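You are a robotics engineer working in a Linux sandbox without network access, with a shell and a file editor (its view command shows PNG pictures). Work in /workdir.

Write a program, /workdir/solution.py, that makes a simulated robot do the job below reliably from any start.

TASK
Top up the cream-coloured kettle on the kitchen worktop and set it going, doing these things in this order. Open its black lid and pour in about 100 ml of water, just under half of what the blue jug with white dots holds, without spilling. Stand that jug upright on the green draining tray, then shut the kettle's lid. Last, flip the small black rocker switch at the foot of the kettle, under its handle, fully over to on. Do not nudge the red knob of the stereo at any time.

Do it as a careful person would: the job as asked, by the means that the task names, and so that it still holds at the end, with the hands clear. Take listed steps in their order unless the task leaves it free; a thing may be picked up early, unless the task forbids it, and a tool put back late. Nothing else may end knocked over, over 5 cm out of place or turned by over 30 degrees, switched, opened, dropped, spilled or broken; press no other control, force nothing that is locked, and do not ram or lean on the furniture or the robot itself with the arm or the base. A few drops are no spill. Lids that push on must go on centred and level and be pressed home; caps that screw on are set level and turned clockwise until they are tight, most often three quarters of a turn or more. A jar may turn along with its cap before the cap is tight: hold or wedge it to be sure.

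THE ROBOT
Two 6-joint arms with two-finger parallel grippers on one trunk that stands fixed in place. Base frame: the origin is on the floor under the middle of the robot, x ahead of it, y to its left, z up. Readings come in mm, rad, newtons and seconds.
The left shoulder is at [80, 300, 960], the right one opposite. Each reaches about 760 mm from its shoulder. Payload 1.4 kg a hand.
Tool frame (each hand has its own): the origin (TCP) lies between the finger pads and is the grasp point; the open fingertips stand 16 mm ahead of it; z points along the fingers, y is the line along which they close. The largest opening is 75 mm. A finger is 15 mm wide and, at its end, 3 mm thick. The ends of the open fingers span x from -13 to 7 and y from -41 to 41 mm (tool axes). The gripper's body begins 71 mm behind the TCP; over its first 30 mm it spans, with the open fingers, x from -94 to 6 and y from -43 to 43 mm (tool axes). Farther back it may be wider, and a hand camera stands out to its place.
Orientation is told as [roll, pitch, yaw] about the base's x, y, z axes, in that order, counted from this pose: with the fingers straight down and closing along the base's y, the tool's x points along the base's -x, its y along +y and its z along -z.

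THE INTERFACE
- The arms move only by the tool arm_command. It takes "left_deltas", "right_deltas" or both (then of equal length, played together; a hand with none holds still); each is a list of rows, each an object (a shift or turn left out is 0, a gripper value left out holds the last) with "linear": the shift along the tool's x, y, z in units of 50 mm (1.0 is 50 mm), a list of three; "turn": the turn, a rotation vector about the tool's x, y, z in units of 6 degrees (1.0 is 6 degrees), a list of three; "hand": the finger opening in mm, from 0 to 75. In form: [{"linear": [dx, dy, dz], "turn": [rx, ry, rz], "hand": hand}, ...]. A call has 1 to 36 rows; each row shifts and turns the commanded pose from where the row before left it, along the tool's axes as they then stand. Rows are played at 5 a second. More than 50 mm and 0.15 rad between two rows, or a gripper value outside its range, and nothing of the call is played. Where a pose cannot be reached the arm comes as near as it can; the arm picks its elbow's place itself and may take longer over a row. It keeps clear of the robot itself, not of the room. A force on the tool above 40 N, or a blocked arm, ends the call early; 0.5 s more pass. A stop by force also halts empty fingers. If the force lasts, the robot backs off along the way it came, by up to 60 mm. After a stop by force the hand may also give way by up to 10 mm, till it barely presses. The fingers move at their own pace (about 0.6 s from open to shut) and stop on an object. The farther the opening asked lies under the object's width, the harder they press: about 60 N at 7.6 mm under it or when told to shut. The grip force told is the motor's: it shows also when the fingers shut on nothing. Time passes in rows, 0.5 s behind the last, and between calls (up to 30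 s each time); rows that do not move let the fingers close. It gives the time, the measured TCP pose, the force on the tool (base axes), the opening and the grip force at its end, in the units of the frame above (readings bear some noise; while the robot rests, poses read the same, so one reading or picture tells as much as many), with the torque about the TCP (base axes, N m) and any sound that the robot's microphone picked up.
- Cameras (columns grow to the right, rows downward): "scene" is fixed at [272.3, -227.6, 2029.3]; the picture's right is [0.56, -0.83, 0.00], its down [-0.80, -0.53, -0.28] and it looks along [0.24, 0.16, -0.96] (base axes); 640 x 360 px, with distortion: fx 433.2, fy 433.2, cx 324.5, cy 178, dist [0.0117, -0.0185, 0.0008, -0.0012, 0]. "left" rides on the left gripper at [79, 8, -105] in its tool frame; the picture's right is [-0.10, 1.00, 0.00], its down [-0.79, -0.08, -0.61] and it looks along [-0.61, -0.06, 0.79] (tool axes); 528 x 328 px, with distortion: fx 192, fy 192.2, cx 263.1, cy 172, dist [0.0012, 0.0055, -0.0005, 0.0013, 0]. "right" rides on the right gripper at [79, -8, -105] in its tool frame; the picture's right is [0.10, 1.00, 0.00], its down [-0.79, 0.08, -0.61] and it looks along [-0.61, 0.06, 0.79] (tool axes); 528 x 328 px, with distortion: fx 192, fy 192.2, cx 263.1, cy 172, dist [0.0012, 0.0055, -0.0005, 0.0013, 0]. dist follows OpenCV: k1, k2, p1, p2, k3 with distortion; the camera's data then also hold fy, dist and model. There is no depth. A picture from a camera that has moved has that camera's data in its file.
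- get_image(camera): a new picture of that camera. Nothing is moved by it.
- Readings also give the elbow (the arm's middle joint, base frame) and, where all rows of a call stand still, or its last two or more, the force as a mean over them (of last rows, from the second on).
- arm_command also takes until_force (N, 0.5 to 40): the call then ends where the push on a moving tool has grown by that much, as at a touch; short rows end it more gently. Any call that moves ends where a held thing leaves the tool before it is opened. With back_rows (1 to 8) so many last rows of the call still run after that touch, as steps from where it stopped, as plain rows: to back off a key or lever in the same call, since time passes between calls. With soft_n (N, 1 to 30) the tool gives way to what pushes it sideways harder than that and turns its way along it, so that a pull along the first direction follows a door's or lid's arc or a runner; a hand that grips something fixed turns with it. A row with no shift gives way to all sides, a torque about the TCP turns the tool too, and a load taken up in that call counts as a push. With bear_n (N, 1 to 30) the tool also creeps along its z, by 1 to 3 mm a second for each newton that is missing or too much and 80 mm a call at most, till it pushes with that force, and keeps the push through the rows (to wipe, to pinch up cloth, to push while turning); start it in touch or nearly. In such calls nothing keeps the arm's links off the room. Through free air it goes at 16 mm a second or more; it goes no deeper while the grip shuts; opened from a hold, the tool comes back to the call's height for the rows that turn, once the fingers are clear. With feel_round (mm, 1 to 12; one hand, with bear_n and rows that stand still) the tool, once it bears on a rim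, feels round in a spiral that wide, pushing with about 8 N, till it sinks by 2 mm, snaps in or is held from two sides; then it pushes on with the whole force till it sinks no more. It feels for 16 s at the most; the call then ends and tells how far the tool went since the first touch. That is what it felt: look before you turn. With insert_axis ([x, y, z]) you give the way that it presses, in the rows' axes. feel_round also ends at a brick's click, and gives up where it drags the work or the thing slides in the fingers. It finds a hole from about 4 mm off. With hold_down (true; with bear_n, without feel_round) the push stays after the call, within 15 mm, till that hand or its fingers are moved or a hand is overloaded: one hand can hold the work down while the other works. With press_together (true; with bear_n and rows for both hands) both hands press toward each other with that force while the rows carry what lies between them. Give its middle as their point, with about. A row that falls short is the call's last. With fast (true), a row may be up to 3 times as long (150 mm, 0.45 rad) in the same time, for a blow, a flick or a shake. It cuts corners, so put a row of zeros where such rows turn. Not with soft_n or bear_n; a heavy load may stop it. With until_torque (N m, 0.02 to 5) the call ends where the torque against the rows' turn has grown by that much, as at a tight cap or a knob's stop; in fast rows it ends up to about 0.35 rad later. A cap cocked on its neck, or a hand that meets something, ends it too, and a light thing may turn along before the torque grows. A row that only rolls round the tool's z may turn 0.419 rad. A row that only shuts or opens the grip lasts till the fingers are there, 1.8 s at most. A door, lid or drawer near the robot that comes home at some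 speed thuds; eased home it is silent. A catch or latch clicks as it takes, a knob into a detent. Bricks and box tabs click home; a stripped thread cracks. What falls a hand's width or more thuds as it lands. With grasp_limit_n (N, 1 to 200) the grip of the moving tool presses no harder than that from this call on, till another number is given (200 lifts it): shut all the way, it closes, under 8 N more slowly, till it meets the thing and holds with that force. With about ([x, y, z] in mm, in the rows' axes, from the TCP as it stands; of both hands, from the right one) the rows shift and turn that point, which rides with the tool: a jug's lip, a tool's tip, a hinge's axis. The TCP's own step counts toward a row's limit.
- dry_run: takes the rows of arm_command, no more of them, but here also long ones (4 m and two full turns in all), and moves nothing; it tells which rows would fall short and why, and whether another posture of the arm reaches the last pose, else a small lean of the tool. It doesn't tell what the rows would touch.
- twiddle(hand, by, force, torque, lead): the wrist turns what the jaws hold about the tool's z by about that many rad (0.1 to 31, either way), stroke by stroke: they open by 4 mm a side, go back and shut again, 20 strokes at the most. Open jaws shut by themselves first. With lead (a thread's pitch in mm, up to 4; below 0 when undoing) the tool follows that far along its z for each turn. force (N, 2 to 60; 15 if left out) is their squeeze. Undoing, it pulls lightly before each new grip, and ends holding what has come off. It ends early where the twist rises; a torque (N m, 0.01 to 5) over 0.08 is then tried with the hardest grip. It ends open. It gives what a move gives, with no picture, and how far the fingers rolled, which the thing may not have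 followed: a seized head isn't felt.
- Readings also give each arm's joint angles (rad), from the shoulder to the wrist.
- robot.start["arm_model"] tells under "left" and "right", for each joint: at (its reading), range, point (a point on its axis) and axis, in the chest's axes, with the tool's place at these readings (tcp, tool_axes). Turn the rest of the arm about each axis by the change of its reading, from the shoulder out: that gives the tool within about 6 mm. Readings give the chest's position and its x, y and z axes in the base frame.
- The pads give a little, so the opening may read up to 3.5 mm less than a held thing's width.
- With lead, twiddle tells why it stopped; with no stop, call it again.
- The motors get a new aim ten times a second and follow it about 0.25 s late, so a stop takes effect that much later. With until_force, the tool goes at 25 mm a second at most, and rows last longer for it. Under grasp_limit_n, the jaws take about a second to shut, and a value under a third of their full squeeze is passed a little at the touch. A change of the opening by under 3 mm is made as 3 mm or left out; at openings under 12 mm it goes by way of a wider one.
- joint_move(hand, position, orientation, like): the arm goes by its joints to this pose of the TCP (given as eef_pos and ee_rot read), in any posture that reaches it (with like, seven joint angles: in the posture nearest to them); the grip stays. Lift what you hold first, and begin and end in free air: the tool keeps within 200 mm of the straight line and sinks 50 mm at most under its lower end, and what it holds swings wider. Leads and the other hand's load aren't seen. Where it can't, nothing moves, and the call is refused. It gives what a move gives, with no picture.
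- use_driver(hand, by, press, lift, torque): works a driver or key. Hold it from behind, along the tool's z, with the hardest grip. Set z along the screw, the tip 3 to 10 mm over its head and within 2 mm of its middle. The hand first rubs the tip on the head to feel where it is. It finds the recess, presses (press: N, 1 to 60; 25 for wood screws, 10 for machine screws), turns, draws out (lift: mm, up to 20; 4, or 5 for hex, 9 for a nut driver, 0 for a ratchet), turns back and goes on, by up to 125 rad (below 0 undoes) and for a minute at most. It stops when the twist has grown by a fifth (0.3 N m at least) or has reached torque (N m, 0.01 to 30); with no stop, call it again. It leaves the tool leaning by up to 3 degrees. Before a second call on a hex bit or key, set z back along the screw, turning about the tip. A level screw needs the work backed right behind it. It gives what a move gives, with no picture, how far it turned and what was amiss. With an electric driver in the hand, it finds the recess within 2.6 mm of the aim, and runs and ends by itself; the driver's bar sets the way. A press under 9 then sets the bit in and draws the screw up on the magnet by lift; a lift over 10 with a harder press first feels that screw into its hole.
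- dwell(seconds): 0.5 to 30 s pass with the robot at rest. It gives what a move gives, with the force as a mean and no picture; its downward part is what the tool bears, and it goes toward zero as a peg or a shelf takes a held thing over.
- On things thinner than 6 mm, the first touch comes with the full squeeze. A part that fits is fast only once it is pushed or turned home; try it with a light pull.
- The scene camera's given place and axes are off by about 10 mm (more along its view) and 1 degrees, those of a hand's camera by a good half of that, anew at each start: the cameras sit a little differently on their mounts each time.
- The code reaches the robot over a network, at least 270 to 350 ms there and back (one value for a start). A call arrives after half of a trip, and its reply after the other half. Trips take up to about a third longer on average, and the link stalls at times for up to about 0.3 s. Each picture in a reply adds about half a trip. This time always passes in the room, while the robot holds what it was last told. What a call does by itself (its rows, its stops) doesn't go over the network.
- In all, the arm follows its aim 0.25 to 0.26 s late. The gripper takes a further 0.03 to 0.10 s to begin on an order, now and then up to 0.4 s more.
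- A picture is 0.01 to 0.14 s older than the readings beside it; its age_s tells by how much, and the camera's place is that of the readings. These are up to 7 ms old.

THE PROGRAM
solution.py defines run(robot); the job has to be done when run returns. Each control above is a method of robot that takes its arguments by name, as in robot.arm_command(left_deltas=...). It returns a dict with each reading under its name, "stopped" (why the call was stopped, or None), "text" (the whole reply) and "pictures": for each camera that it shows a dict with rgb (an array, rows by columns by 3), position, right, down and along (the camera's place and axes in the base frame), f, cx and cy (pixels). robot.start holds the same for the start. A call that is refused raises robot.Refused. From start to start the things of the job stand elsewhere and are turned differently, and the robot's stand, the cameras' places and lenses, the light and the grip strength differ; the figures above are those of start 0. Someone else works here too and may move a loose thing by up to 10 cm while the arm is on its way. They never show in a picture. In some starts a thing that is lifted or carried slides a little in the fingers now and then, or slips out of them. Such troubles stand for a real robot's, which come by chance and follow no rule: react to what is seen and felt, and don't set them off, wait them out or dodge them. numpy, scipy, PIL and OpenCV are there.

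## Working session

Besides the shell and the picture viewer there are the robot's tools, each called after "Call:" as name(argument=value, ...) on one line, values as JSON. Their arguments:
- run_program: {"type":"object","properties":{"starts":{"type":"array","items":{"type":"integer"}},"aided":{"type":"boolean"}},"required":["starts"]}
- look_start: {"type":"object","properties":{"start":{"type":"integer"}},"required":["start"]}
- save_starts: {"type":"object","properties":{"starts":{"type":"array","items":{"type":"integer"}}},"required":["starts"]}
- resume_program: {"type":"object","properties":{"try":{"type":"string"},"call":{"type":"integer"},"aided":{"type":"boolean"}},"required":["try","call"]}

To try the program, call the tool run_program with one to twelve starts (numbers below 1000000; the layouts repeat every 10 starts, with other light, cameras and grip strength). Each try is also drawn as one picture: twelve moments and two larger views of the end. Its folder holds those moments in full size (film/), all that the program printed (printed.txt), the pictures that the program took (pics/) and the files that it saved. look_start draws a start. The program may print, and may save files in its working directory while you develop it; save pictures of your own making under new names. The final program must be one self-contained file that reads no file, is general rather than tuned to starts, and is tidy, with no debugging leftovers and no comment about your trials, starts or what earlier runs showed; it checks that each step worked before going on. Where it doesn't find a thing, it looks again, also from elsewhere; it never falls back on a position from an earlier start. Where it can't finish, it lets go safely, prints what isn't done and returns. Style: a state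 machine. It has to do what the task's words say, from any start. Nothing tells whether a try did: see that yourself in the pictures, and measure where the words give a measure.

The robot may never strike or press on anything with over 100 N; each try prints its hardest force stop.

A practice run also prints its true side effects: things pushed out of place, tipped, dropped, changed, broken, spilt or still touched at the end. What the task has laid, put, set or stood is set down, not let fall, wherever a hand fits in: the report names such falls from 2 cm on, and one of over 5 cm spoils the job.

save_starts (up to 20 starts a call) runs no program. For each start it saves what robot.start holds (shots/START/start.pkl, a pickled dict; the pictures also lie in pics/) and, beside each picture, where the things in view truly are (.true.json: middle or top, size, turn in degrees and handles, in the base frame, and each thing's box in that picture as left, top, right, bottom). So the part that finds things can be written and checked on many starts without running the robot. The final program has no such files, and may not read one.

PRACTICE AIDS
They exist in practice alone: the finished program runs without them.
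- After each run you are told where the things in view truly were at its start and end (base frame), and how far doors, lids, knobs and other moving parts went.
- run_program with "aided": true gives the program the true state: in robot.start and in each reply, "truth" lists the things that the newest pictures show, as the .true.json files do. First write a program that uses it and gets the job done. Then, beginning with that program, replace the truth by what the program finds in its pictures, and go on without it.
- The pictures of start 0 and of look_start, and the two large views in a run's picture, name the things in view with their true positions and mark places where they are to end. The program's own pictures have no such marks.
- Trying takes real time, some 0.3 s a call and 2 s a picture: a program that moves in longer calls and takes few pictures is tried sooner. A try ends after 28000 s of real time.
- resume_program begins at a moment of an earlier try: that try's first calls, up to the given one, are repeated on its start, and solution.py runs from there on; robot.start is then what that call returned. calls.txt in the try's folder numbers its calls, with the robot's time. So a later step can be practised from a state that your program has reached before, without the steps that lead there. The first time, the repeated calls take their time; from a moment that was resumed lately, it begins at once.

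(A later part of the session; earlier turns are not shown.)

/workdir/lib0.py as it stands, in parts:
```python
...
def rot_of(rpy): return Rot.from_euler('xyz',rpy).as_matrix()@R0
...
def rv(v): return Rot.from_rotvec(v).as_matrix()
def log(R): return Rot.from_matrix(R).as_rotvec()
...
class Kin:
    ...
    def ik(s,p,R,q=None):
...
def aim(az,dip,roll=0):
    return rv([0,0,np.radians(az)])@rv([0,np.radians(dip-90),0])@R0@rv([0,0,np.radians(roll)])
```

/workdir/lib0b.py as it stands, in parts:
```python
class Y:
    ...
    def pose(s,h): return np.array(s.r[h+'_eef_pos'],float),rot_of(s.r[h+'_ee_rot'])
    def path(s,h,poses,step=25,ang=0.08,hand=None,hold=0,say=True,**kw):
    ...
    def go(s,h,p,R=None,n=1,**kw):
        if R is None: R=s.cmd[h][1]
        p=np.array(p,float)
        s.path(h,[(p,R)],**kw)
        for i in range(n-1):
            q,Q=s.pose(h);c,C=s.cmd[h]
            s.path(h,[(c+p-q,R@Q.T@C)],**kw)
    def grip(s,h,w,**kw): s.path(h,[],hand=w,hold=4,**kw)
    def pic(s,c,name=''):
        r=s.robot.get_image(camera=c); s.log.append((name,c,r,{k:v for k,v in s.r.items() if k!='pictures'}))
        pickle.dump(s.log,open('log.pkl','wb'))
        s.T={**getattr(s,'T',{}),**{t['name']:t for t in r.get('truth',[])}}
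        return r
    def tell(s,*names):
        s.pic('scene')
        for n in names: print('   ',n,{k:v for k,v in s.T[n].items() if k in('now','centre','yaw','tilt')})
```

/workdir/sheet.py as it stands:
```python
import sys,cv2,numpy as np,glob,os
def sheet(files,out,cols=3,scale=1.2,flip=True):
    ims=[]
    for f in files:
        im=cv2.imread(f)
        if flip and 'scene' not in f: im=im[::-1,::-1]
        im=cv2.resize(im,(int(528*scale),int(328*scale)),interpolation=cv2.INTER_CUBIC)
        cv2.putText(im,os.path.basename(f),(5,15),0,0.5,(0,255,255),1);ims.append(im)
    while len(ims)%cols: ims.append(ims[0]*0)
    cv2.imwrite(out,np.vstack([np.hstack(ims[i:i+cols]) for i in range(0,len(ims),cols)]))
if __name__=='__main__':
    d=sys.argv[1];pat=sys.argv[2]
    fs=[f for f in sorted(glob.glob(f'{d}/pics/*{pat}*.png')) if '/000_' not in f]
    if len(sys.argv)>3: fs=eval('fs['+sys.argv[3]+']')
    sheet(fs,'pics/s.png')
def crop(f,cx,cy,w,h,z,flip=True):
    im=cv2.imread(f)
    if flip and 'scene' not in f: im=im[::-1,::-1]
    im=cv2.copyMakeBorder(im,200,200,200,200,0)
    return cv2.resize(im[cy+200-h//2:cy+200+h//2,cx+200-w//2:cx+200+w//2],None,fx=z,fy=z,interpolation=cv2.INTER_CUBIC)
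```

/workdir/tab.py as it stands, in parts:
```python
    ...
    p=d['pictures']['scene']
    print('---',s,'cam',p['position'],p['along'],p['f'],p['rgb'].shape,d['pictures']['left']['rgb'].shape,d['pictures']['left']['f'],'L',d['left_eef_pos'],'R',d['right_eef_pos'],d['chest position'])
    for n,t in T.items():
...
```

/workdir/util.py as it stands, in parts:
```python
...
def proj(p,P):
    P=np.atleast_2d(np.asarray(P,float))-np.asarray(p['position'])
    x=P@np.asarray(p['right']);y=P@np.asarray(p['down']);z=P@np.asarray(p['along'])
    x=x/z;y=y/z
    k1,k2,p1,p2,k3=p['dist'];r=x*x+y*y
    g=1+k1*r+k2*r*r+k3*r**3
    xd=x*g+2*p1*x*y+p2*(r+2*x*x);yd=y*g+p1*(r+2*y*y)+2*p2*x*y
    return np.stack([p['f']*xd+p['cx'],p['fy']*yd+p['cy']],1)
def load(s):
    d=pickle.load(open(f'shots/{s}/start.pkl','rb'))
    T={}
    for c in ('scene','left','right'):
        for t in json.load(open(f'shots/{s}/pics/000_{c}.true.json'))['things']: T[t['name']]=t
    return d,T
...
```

```bash
cd /workdir; cat > t2.py <<'E'
from lib0 import *
from util import *
import sys
d,T=load(0)
h=sys.argv[1]
K=Kin(d,h)
cam=dict(d['pictures'][h])
p0=np.array(d[h+'_eef_pos']);Rr=rot_of(d[h+'_ee_rot'])
cp=Rr.T@(cam['position']-p0);CA=Rr.T@np.stack([cam['right'],cam['down'],cam['along']],1)
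rim=np.array(eval(sys.argv[2]),float)
out=[]
rng=np.random.default_rng(0)
for i in range(40000):
    a=(rng.uniform(-80,80),rng.uniform(0,90),rng.uniform(-115,115));R=aim(*a)
    el=np.radians(rng.uniform(*eval(sys.argv[3])));az=np.radians(rng.uniform(60,300));dist=rng.uniform(110,200)
    c=rim+dist*np.array([np.cos(el)*np.cos(az),np.cos(el)*np.sin(az),np.sin(el)])
    p=c-R@cp
    v=(R@CA).T@(rim-c);u=v[:2]/v[2]
    if v[2]<0 or abs(u[0])>.9 or u[1]<-.55 or u[1]>-.25: continue
    if np.linalg.norm(p-rim)<60 or p[2]<rim[2]+30: continue
    q,e=K.ik(p,R)
    if e<1: out.append((round(dist),round(np.degrees(el)),round(np.degrees(az)),p,np.array(a),u,q))
    if len(out)>60:break
for o in sorted(out,key=lambda o:o[0]-2*o[1])[:10]: print(*o)
E
python3 t2.py right [702,-60,920] 35,70; echo; python3 t2.py left [520,0,900] 55,80
```

```text
122 65 256 [663.1  -1.7 960.9] [ 57.3  41.1 -86. ] [ 0.5 -0.5] [ 0.4  1.   0.7  0.7  1.1 -1.9]
115 59 270 [672.8   4.9 984.5] [ 64.1  25.3 -76.5] [ 0.8 -0.5] [ 0.4  0.9  0.9  0.3  0.9 -1.7]
121 61 166 [ 740.7 -106.   958.7] [ 12.2  30.5 107.1] [-0.6 -0.3] [0.2 1.  0.9 0.2 1.6 1.9]
110 55 239 [663.    9.  963.4] [  53.6   14.5 -100.2] [ 0.8 -0.4] [ 0.4  0.9  1.4 -0.4  1.1 -1.9]
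128 62 168 [ 749.8 -107.5  985.3] [12.  25.4 97.5] [-0.8 -0.4] [0.2 1.  0.9 0.1 1.6 1.7]
115 54 147 [ 736.1 -101.2  956.6] [ 2.  33.1 94.6] [-0.5 -0.3] [0.3 1.  0.9 0.3 1.8 1.8]
144 67 225 [677.4 -12.1 956. ] [  25.    43.7 -109.6] [ 0.3 -0.4] [ 0.5  1.   0.7  0.6  1.6 -1.9]
147 68 211 [680.6   1.  962.1] [  24.3   37.2 -114.1] [ 0.5 -0.3] [ 0.5  1.   0.9  0.4  1.7 -1.9]
151 66 175 [ 726.  -113.7  977.1] [ 14.4  38.5 109.5] [-0.5 -0.4] [0.2 1.  0.8 0.5 1.5 1.9]
140 58 183 [ 728.6 -124.2  978.4] [ 11.2  26.1 106.7] [-0.7 -0.5] [ 0.2  0.9  1.2 -0.   1.6  1.9]

126 79 154 [597.9  14.2 938.1] [ -49.7   49.2 -102.3] [ 0.6 -0.5] [0.3 0.9 0.9 0.7 1.2 1.4]
113 65 147 [550.2 -62.  934.4] [-7.2 43.8 78.7] [-0.5 -0.5] [ 0.8  1.   0.8  0.7  2.  -0.9]
127 71 86 [479.7 -63.5 953.5] [-69.9  28.3  98.2] [-0.9 -0.3] [ 0.6  0.4  1.9 -0.2  1.1 -2. ]
140 77 222 [587.7  36.6 961.1] [-14.7  45.6 -95.9] [ 0.8 -0.4] [0.4 0.6 1.4 0.4 1.7 1.8]
128 71 126 [477.1 -66.7 938. ] [-56.   30.4 109.2] [-0.8 -0.3] [ 0.7  0.4  2.  -0.3  1.4 -2. ]
137 72 220 [579.5  36.9 959.6] [ -9.9  47.3 -89. ] [ 0.7 -0.5] [0.4 0.6 1.4 0.4 1.8 1.8]
154 80 184 [538.5 -88.2 963.2] [-12.4  39.6 104.3] [-0.9 -0.5] [ 0.9  0.9  1.   0.5  2.1 -1.4]
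145 75 109 [483.7 -43.3 937.1] [-40.8  59.2 102.6] [-0.3 -0.5] [ 0.8  0.6  1.4  0.6  1.6 -1.7]
133 68 97 [493.6 -47.1 936.1] [-51.3  43.4  98.9] [-0.4 -0.3] [ 0.7  0.5  1.8  0.1  1.4 -1.9]
117 59 202 [566.   46.3 951.6] [ -6.2  27.9 -95.7] [ 0.7 -0.4] [ 0.5  0.4  1.9 -0.3  1.9  1.9]
```

```bash
cd /workdir; cat > e1.py <<'E'
def run(robot):
    x=Y(robot); x.pic('scene')
    L=x.T['kettle lid'];kn=np.array(L['handles'][0]);pv=np.array(L['pivot'])
    x.go('left',[306,300,1000],aim(0,70))
    x.go('left',[420,220,1120],aim(-20,30))
    R=aim(-10,18)
    x.go('left',kn-60*R[:,2]+[0,0,10],R,hand=55)
    x.go('left',kn+[0,0,1],R,n=2,step=10)
    x.grip('left',0,grasp_limit_n=25)
    p0,Ra=x.cmd['left']
    def at(a):
        Q=rv([np.radians(a),0,0]);return pv+Q@(p0-pv),Q@Ra
    x.path('left',[at(a) for a in np.linspace(0,80,21)[1:]]);x.tell('kettle lid','kettle')
    x.grip('left',45)
    p,R=x.cmd['left'];x.go('left',p-80*R[:,2]);x.tell('kettle lid','kettle')
    x.go('left',[400,200,1100],aim(-25,40))
    J=x.T['coffee bean jug'];hp=np.array(J['handles'][0]);az=J['yaw']-180
    x.go('right',[400,-300,990],aim(0,60))
    R=aim(az,30);f=rv([0,0,np.radians(az)])[:,0]
    x.go('right',hp-90*f+[0,0,40],R,hand=40);x.pic('right')
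    x.go('right',hp-35*f+[0,0,5],R,n=2);x.pic('right')
    x.go('left',[470,60,930],aim(-45,35));x.pic('left')
    x.go('right',hp+12*f+[0,0,2],R,n=2,step=10);x.pic('right');x.pic('left')
    x.grip('right',0);x.pic('right');x.pic('left');x.tell('coffee bean jug')
    x.go('right',x.cmd['right'][0]+[0,0,30],step=8);x.pic('right');x.pic('left');x.tell('coffee bean jug')
    x.go('left',[420,200,1000],aim(-20,35))
    R=aim(40,30)
    x.go('right',[520,-130,900],aim(20,30),step=10,ang=.03);x.tell('coffee bean jug')
    x.go('right',[440,-110,890],R,step=10,ang=.03);x.tell('coffee bean jug');x.pic('right')
    rim=x.pose('right')[0]+66*rv([0,0,np.radians(40)])[:,0]+[0,0,34]
    x.go('left',rim+[-40,110,120],aim(-20,35,-96))
    x.go('left',rim+[20,70,70],aim(-20,35,-96));x.pic('left');x.pic('scene')
    x.go('left',rim+[40,55,55],aim(-20,35,-96));x.pic('left')
    x.go('left',rim+[10,70,45],aim(-20,35,-96));x.pic('left')
E
cat lib0.py lib0b.py e1.py > solution.py
```

```text
(no output)
```

Call:
run_program(starts=[0], aided=true)

```text
start 0: the program ran to its end; ended at 72 s after 47 calls; force stops 0; side effects: bean jug is still touched; picture: runs/006_start0/film.png
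truly, at the start (base frame, mm): kettle lid middle [611.0, 117.0, 1045.0], turned to -0.0 degrees (shut 0.0, open 82.0); coffee bean jug middle [676.0, -60.0, 875.0], turned 180.0 degrees; kettle middle [610.0, 89.0, 944.0], turned -90.0 degrees; draining tray middle [685.0, -338.0, 842.0], turned -58.0 degrees; kettle switch middle [513.0, 65.0, 868.0], turned to -0.0 degrees (shut 0.0, open 14.0); stereo power knob middle [727.0, 255.0, 1020.0], turned to 0.0 degrees (shut 0.0, open 70.0); honey jar middle [560.0, 380.0, 883.0], turned -120.0 degrees; honey jar lid middle [560.0, 380.0, 936.0], turned -120.0 degrees; far kitchen drawer middle [657.0, -360.0, 725.0], slid to 0.0 (shut 0.0, open 343.0); low crate middle [585.0, 470.0, 915.0], turned -90.0 degrees; kettle base middle [610.0, 120.0, 841.0], turned -90.0 degrees; cream tub middle [610.0, 540.0, 897.0], turned -140.0 degrees; cream tub cap middle [610.0, 540.0, 957.0], turned -140.0 degrees; near kitchen drawer middle [657.0, 480.0, 725.0], slid to 0.0 (shut 0.0, open 343.0); near cassette flap middle [731.0, 225.0, 911.0], turned to -0.0 degrees (shut 0.0, open 38.0)
truly, at the end (base frame, mm): kettle lid middle [628.0, 68.0, 1102.0], turned to 81.8 degrees (shut 0.0, open 82.0); coffee bean jug middle [478.0, -94.0, 875.0], turned -140.0 degrees; kettle middle [623.0, 89.0, 944.0], turned -76.0 degrees; draining tray middle [685.0, -338.0, 842.0], turned -58.0 degrees; kettle switch middle [535.0, 42.0, 868.0], turned to 0.0 degrees (shut 0.0, open 14.0); stereo power knob middle [727.0, 255.0, 1020.0], turned to 0.0 degrees (shut 0.0, open 70.0); kettle base middle [610.0, 120.0, 841.0], turned -90.0 degrees; stereo tuning knob middle [727.0, 65.0, 1020.0], turned to 0.0 degrees (shut 0.0, open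 270.0); far cassette flap middle [731.0, 95.0, 911.0], turned to -0.0 degrees (shut 0.0, open 38.0); stereo volume knob middle [727.0, 160.0, 1020.0], turned to 0.0 degrees (shut 0.0, open 240.0); middle kitchen drawer middle [657.0, 60.0, 725.0], slid to 0.0 (shut 0.0, open 343.0); near cassette flap middle [731.0, 225.0, 911.0], turned to -0.0 degrees (shut 0.0, open 38.0); far kitchen drawer middle [657.0, -360.0, 725.0], slid to 0.0 (shut 0.0, open 343.0); honey jar lid middle [560.0, 380.0, 936.0], turned -120.0 degrees; honey jar middle [560.0, 380.0, 883.0], turned -120.0 degrees; stereo middle [869.0, 160.0, 998.0], turned -90.0 degrees
truly, parts that move: kettle lid turns from 0 (shut) to 82 (open) degrees: -0 at the start, -0 to 82 on the way, 81.8 at the end; kettle switch turns from 0 (shut) to 14 (open) degrees: -0 at the start, -0 to -0 on the way, 0 at the end; stereo power knob turns from 0 (shut) to 70 (open) degrees: 0 at the start, 0 to 0 on the way, 0 at the end; far kitchen drawer slides from 0 (shut) to 343 (open) mm: 0 at the start, 0 to 0 on the way, 0 at the end; near kitchen drawer slides from 0 (shut) to 343 (open) mm: 0 at the start, 0 to 0 on the way, 0 at the end; near cassette flap turns from 0 (shut) to 38 (open) degrees: -0 at the start, -0 to -0 on the way, -0 at the end; stereo volume knob turns from 0 (shut) to 240 (open) degrees: 0 at the start, 0 to 0 on the way, 0 at the end; stereo tuning knob turns from 0 (shut) to 270 (open) degrees: 0 at the start, 0 to 0 on the way, 0 at the end
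id {'centre': [611.0, 66.0, 1102.0], 'now': 81.9}
    kettle {'centre': [610.0, 88.0, 944.0], 'yaw': -90.0, 'tilt': 0}
left t 27.5 to [ 400.  200. 1100.] err [ 4.1 -1.7  1.7] rot [ 0.1 -0.6  0.1] F [3.3, -1.3, 2.0] op 44.8 0.1 stop None []
right t 29.8 to [ 400. -300.  990.] err [ 0.7 -0.5 -1.5] rot [0.1 0.7 0.2] F [4.2, 1.2, 2.0] op 74.9 0.1 stop None []
right t 33.0 to [534. -60. 924.] err [-0.5 -2.6  1.8] rot [0.1 0.2 0.2] F [-6.0, -3.6, 0.6] op 39.9 0.0 stop None []
right t 35.0 to [589. -60. 889.] err [-2.2 -1.5  3.5] rot [ 0.1 -0.1 -0. ] F [-6.1, -3.2, 0.8] op 39.9 0.1 stop None []
right t 36.0 to [591.2 -58.5 885.5] err [-1.8 -1.   2.2] rot [ 0.3 -0.1 -0. ] F [-7.6, -4.6, 1.2] op 39.9 0.2 stop None []
left t 39.3 to [470.  60. 930.] err [1.  2.5 3.4] rot [-0.4  0.   0.7] F [0.3, 0.3, 2.0] op 44.8 0.0 stop None []
right t 41.7 to [636. -60. 886.] err [-1.6  0.9  4.1] rot [ 0.3 -0.3 -0.2] F [-8.9, -3.6, 0.0] op 39.9 0.0 stop None []
right t 42.8 to [637.6 -60.9 881.9] err [-1.7  0.   3.7] rot [ 0.4 -0.2 -0.1] F [-5.1, -2.0, 1.1] op 39.9 0.1 stop None []
right t 45.6 to [637.6 -60.9 881.9] err [-0.3  1.9  5.4] rot [ 0.6 -0.2 -0.1] F [-0.6, 0.8, 1.8] op 9.8 60.5 stop None []
    coffee bean jug {'centre': [677.0, -60.0, 876.0], 'yaw': -177.0, 'tilt': 2}
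right t 48.9 to [637.6 -60.9 911.9] err [ -3.2  -0.5 -19.5] rot [-0.4  1.7 -0.1] F [-0.2, 1.6, -5.8] op 9.8 59.9 stop None []
    coffee bean jug {'centre': [673.0, -61.0, 878.0], 'yaw': -177.0, 'tilt': 4}
left t 52.5 to [ 420.  200. 1000.] err [ 3.7 -1.8  1.1] rot [ 0.1  0.1 -0.4] F [3.0, -1.0, 1.1] op 44.8 0.1 stop None []
right t 56.2 to [ 520. -130.  900.] err [-2.7  0.8 -9. ] rot [-0.3  1.9 -0.4] F [5.2, 2.6, -2.4] op 9.8 59.9 stop None []
    coffee bean jug {'centre': [554.0, -117.0, 877.0], 'yaw': -158.0, 'tilt': 2}
right t 60.0 to [ 440. -110.  890.] err [ 5.1 -3.3 -1.5] rot [-0.1 -0.  -1.5] F [4.3, 0.2, -0.1] op 9.8 60.0 stop None []
    coffee bean jug {'centre': [478.0, -94.0, 875.0], 'yaw': -140.0, 'tilt': 1}
left t 66.1 to [ 455.7   39.1 1042.5] err [-2.6  2.2 -1.8] rot [ 0.2  0.4 -0.2] F [-4.9, 3.3, -0.7] op 44.8 0.0 stop None []
left t 67.7 to [515.7  -0.9 992.5] err [-4.1  3.8 -0.6] rot [ 0.3  0.6 -0.2] F [-4.0, 3.1, -1.5] op 44.8 0.1 stop None []
left t 69.9 to [535.7 -15.9 977.5] err [-3.1  3.   0.4] rot [ 0.1  0.5 -0.3] F [-6.7, 4.4, -1.2] op 44.8 0.0 stop None []
left t 71.7 to [505.7  -0.9 967.5] err [ 1.7  0.2 -7.2] rot [ 0.5  0.8 -0.1] F [6.9, -4.0, -0.3] op 44.8 0.1 stop None []
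```

```bash
cd /workdir; python3 - <<'E'
from sheet import *
import pickle
L=pickle.load(open('runs/006_start0/log.pkl','rb'))
print([(c,r['taken'] if 0 else s['t'],[t['yaw'] for t in r['truth'] if t['name']=='kettle']) for n,c,r,s in L])
fs=[f for f in sorted(glob.glob('runs/006_start0/pics/*.png')) if '/000_' not in f and 'scene' not in f]
sheet(fs[1:],'pics/s.png')
E
```

```text
[('scene', 0.0, [-90.0]), ('scene', 18.8, [-90.0]), ('scene', 22.7, [-90.0]), ('right', 33.0, [-90.0]), ('right', 36.0, [-90.0]), ('left', 39.3, [-90.0]), ('right', 42.8, [-76.0]), ('left', 42.8, [-76.0]), ('right', 45.6, [-76.0]), ('left', 45.6, [-76.0]), ('scene', 45.6, [-76.0]), ('right', 48.9, [-76.0]), ('left', 48.9, [-76.0]), ('scene', 48.9, [-76.0]), ('scene', 56.2, [-76.0]), ('scene', 60.0, [-76.0]), ('right', 60.0, [-76.0]), ('left', 67.7, [-76.0]), ('scene', 67.7, [-76.0]), ('left', 69.9, [-76.0]), ('left', 71.7, [-76.0])]
```

View /workdir/pics/s.png

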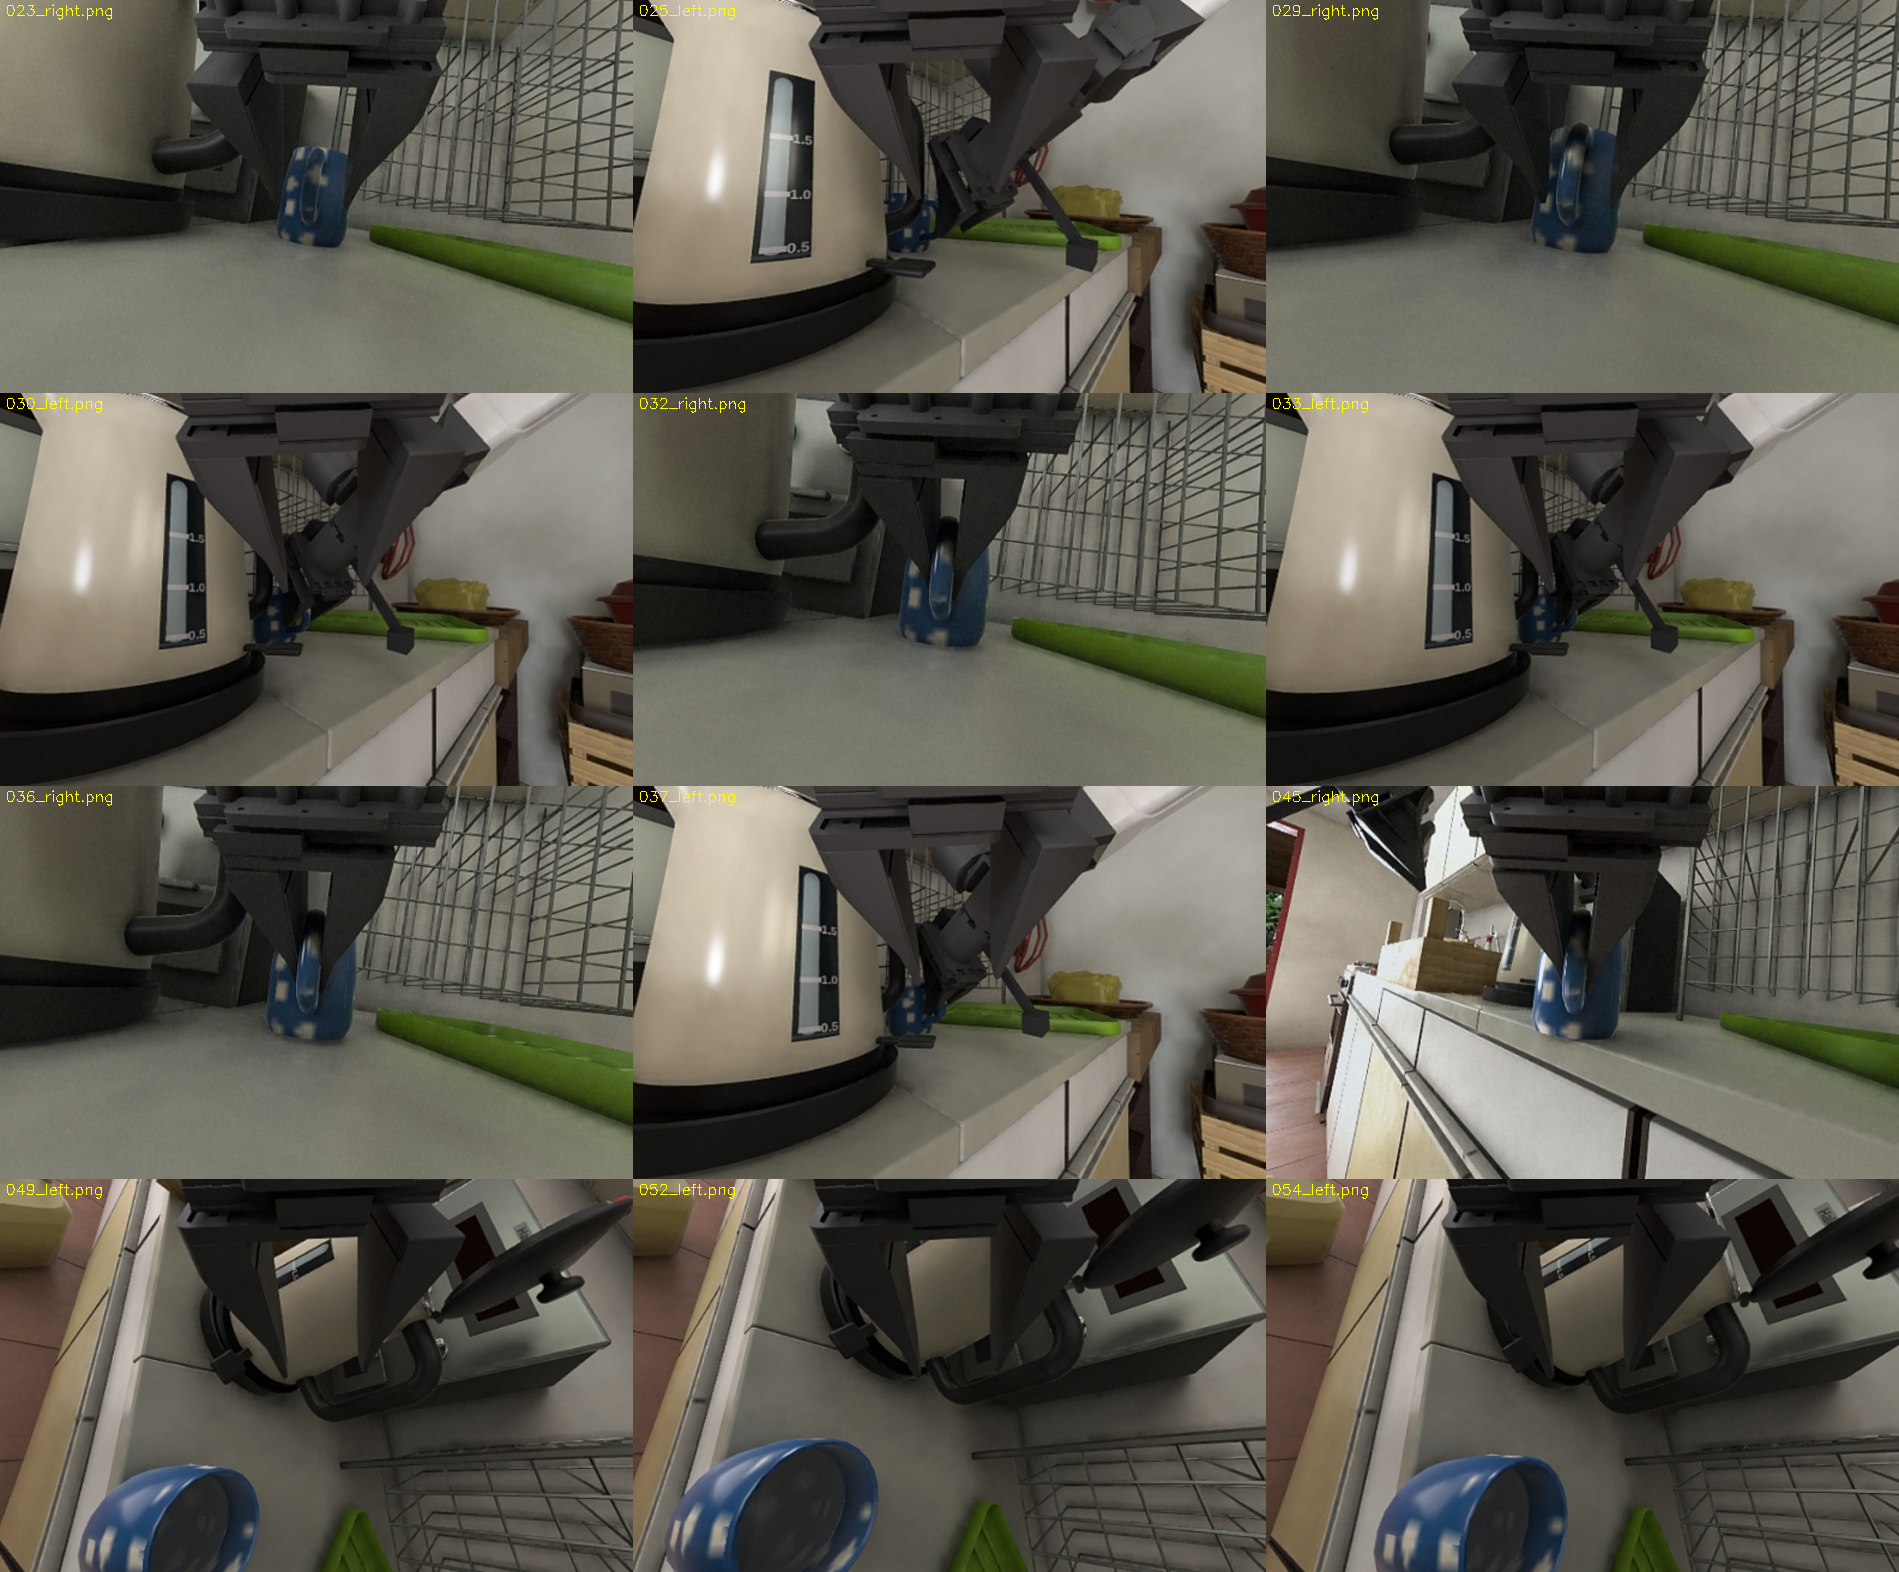

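```bash
cd /workdir; cat > e1.py <<'E'
def run(robot):
    x=Y(robot); x.pic('scene')
    x.go('left',[306,300,1000],aim(0,70))
    x.go('right',[400,-300,990],aim(0,60))
    x.go('right',[450,-40,1100],aim(0,0),n=2,hand=40)
    x.go('left',[380,160,1100],aim(-75,35),n=2,hand=75);x.pic('left');x.pic('scene')
    x.go('left',[380,100,1130],aim(-80,35),n=2);x.pic('left')
    x.go('left',[380,160,1100],aim(-75,35),n=2)
    x.go('right',[450,-40,1100],aim(0,0,90),n=2);x.pic('left');x.pic('scene')
    x.grip('right',75);x.pic('left')
    x.grip('right',10);x.pic('left')
    x.go('right',[450,-40,1100],aim(0,0,-90),n=2);x.pic('left');x.pic('scene')
    x.go('right',[450,-40,1100],aim(60,0,0),n=2,hand=40);x.pic('left')
E
cat lib0.py lib0b.py e1.py > solution.py
```

```text
(no output)
```

Call:
run_program(starts=[5], aided=true)

```text
start 5: the program ran to its end; ended at 52 s after 30 calls; force stops 0; side effects: none; picture: runs/007_start5/film.png
truly, at the start (base frame, mm): kettle lid middle [611.0, 167.0, 1045.0], turned to -0.0 degrees (shut 0.0, open 82.0); coffee bean jug middle [676.0, -10.0, 875.0], turned 180.0 degrees; kettle middle [610.0, 139.0, 944.0], turned -90.0 degrees; draining tray middle [694.0, -218.0, 842.0], turned 86.0 degrees; kettle switch middle [513.0, 115.0, 868.0], turned to -0.0 degrees (shut 0.0, open 14.0); stereo power knob middle [727.0, 305.0, 1020.0], turned to 0.0 degrees (shut 0.0, open 70.0); honey jar middle [560.0, 430.0, 883.0], turned -120.0 degrees; honey jar lid middle [560.0, 430.0, 936.0], turned -120.0 degrees; far kitchen drawer middle [657.0, -310.0, 725.0], slid to 0.0 (shut 0.0, open 343.0); kettle base middle [610.0, 170.0, 841.0], turned -90.0 degrees; low crate middle [585.0, 520.0, 915.0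], turned -90.0 degrees; cream tub middle [610.0, 590.0, 897.0], turned -140.0 degrees; cream tub cap middle [610.0, 590.0, 957.0], turned -140.0 degrees; near cassette flap middle [731.0, 275.0, 911.0], turned to -0.0 degrees (shut 0.0, open 38.0); middle kitchen drawer middle [657.0, 110.0, 725.0], slid to 0.0 (shut 0.0, open 343.0); near kitchen drawer middle [657.0, 530.0, 725.0], slid to 0.0 (shut 0.0, open 343.0)
truly, at the end (base frame, mm): kettle lid middle [611.0, 167.0, 1045.0], turned to -0.0 degrees (shut 0.0, open 82.0); coffee bean jug middle [676.0, -10.0, 875.0], turned 180.0 degrees; kettle middle [610.0, 139.0, 944.0], turned -90.0 degrees; draining tray middle [694.0, -218.0, 842.0], turned 86.0 degrees; kettle switch middle [513.0, 115.0, 868.0], turned to -0.0 degrees (shut 0.0, open 14.0); stereo power knob middle [727.0, 305.0, 1020.0], turned to 0.0 degrees (shut 0.0, open 70.0); stereo tuning knob middle [727.0, 115.0, 1020.0], turned to 0.0 degrees (shut 0.0, open 270.0); kettle base middle [610.0, 170.0, 841.0], turned -90.0 degrees; stereo volume knob middle [727.0, 210.0, 1020.0], turned to 0.0 degrees (shut 0.0, open 240.0); honey jar lid middle [560.0, 430.0, 936.0], turned -120.0 degrees; honey jar middle [560.0, 430.0, 883.0], turned -120.0 degrees; far cassette flap middle [731.0, 145.0, 911.0], turned to -0.0 degrees (shut 0.0, open 38.0); near cassette flap middle [731.0, 275.0, 911.0], turned to -0.0 degrees (shut 0.0, open 38.0)
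truly, parts that move: kettle lid turns from 0 (shut) to 82 (open) degrees: -0 at the start, -0 to -0 on the way, -0 at the end; kettle switch turns from 0 (shut) to 14 (open) degrees: -0 at the start, -0 to -0 on the way, -0 at the end; stereo power knob turns from 0 (shut) to 70 (open) degrees: 0 at the start, 0 to 0 on the way, 0 at the end; far kitchen drawer slides from 0 (shut) to 343 (open) mm: 0 at the start, 0 to 0 on the way, 0 at the end; near cassette flap turns from 0 (shut) to 38 (open) degrees: -0 at the start, -0 to -0 on the way, -0 at the end; middle kitchen drawer slides from 0 (shut) to 343 (open) mm: 0 at the start, 0 to 0 on the way, 0 at the end; near kitchen drawer slides from 0 (shut) to 343 (open) mm: 0 at the start, 0 to 0 on the way, 0 at the end; stereo volume knob turns from 0 (shut) to 240 (open) degrees: 0 at the start, 0 to 0 on the way, 0 at the end
left t 2.2 to [ 306.  300. 1000.] err [-0.9 -0.3 -3.3] rot [0.1 0.8 0.2] F [-0.3, 1.1, -2.1] op 74.9 0.0 stop None []
right t 4.4 to [ 400. -300.  990.] err [ 0.3  0.1 -2.2] rot [-0.1  0.6  0.2] F [6.6, -0.1, 3.0] op 74.9 0.0 stop None []
right t 8.0 to [ 450.  -40. 1100.] err [-1.9 -2.2 -3.2] rot [-0.5  0.6  0.1] F [-2.6, -5.2, -0.8] op 39.9 0.0 stop None []
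right t 9.1 to [ 451.9  -37.8 1103.2] err [-1.7 -1.1 -2.4] rot [-0.1  0.2  0.1] F [-2.3, -3.8, -1.0] op 39.9 0.1 stop None []
left t 13.5 to [ 380.  160. 1100.] err [-1.2  2.2 -0.8] rot [ 0.4 -0.1  0.6] F [-5.7, -1.3, -5.3] op 74.9 0.0 stop None []
left t 14.6 to [ 381.2  157.8 1100.8] err [-1.8  2.3 -0.7] rot [ 0.3 -0.2  0.7] F [-2.3, 0.0, -2.8] op 74.9 0.1 stop None []
left t 17.0 to [ 380.  100. 1130.] err [-2.4 -0.3  0.1] rot [-0.5 -0.3 -0.2] F [-5.0, 1.5, -6.5] op 74.9 0.0 stop None []
left t 18.0 to [ 382.4  100.3 1129.9] err [-1.9 -0.5  0.3] rot [-0.2 -0.4 -0. ] F [-4.3, 1.1, -4.7] op 74.9 0.1 stop None []
left t 19.9 to [ 380.  160. 1100.] err [ 0.7 -1.  -0.7] rot [ 0.3  0.3 -0. ] F [1.7, -0.9, 0.9] op 74.9 0.1 stop None []
left t 21.0 to [ 379.3  161.  1100.7] err [ 1.  -0.5 -1.6] rot [0.6 0.2 0.1] F [2.2, -1.7, 1.0] op 74.9 0.1 stop None []
right t 25.8 to [ 450.  -40. 1100.] err [-0.9  1.   5.1] rot [ 0.2 -0.3 -0.2] F [0.0, 0.5, -1.2] op 39.9 0.1 stop None []
right t 26.9 to [ 450.9  -41.  1094.9] err [-0.9  0.8  5. ] rot [ 0.3 -0.4 -0.1] F [1.7, 3.3, 1.1] op 39.9 0.0 stop None []
right t 29.7 to [ 450.9  -41.  1094.9] err [-0.9  0.9  4.6] rot [ 0.3 -0.3  0. ] F [-0.1, 0.5, 1.2] op 74.9 0.1 stop None []
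right t 32.2 to [ 450.9  -41.  1094.9] err [-0.9  0.9  5.4] rot [ 0.5 -0.5  0. ] F [-0.5, 0.6, 2.0] op 10.3 0.0 stop None []
right t 42.5 to [ 450.  -40. 1100.] err [ 1.2 -0.2  5.9] rot [ 1.3 -0.3  0.2] F [0.7, 0.4, 2.0] op 10.3 0.0 stop None []
right t 43.5 to [ 448.8  -39.8 1094.1] err [ 1.  -0.6  4.3] rot [ 0.7 -0.2  0.1] F [1.2, 0.6, 2.4] op 10.3 0.0 stop None []
right t 50.4 to [ 450.  -40. 1100.] err [0.2 0.7 3.1] rot [ 0.1 -0.6 -0.1] F [-0.4, 0.1, 3.0] op 40.3 0.1 stop None []
right t 51.4 to [ 449.8  -40.7 1096.9] err [0.1 0.6 3.6] rot [ 0.2 -0.8 -0.1] F [-1.1, 1.1, 2.3] op 40.3 0.1 stop None []
```

```bash
cd /workdir; python3 - <<'E'
from util import *
from lib0 import *
L=pickle.load(open('runs/007_start5/log.pkl','rb'))
ims=[]
for n,c,r,s in L:
    if c!='left':continue
    p=r['pictures'][c];P=np.array(s['right_eef_pos']);R=rot_of(s['right_ee_rot'])
    # rectify onto the tool plane facing the camera
    v=R.T@(p['position']-P);k=np.argmax(np.abs(v[:2]))
    a=np.arange(30,-260,-.5);b=np.arange(-125,125,.5)
    A,B=np.meshgrid(a,b)
    G=np.zeros(A.shape+(3,));G[...,2]=A;G[...,1-k]=B
    if k==0:G[...,0]=-30
    u=proj(p,G.reshape(-1,3)@R.T+P).reshape(A.shape+(2,)).astype(np.float32)
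    im=cv2.remap(p['rgb'][...,::-1].copy(),u[...,0],u[...,1],cv2.INTER_CUBIC)
    im=(255*(im/255.)**0.55).astype(np.uint8)
    for t in range(0,-260,-50): cv2.line(im,(2*(30-t),0),(2*(30-t),499),(0,255,255),1)
    for t in range(-100,101,50): cv2.line(im,(0,2*(t+125)),(579,2*(t+125)),(0,255,255),1)
    cv2.putText(im,f'{v} op {s["right_opening"]}',(5,15),0,.5,(0,0,255),1)
    ims.append(im)
ims=ims[:6]
cv2.imwrite('pics/z.png',np.vstack([np.hstack(ims[:3]),np.hstack(ims[3:])]))
E
```

```text
(no output)
```

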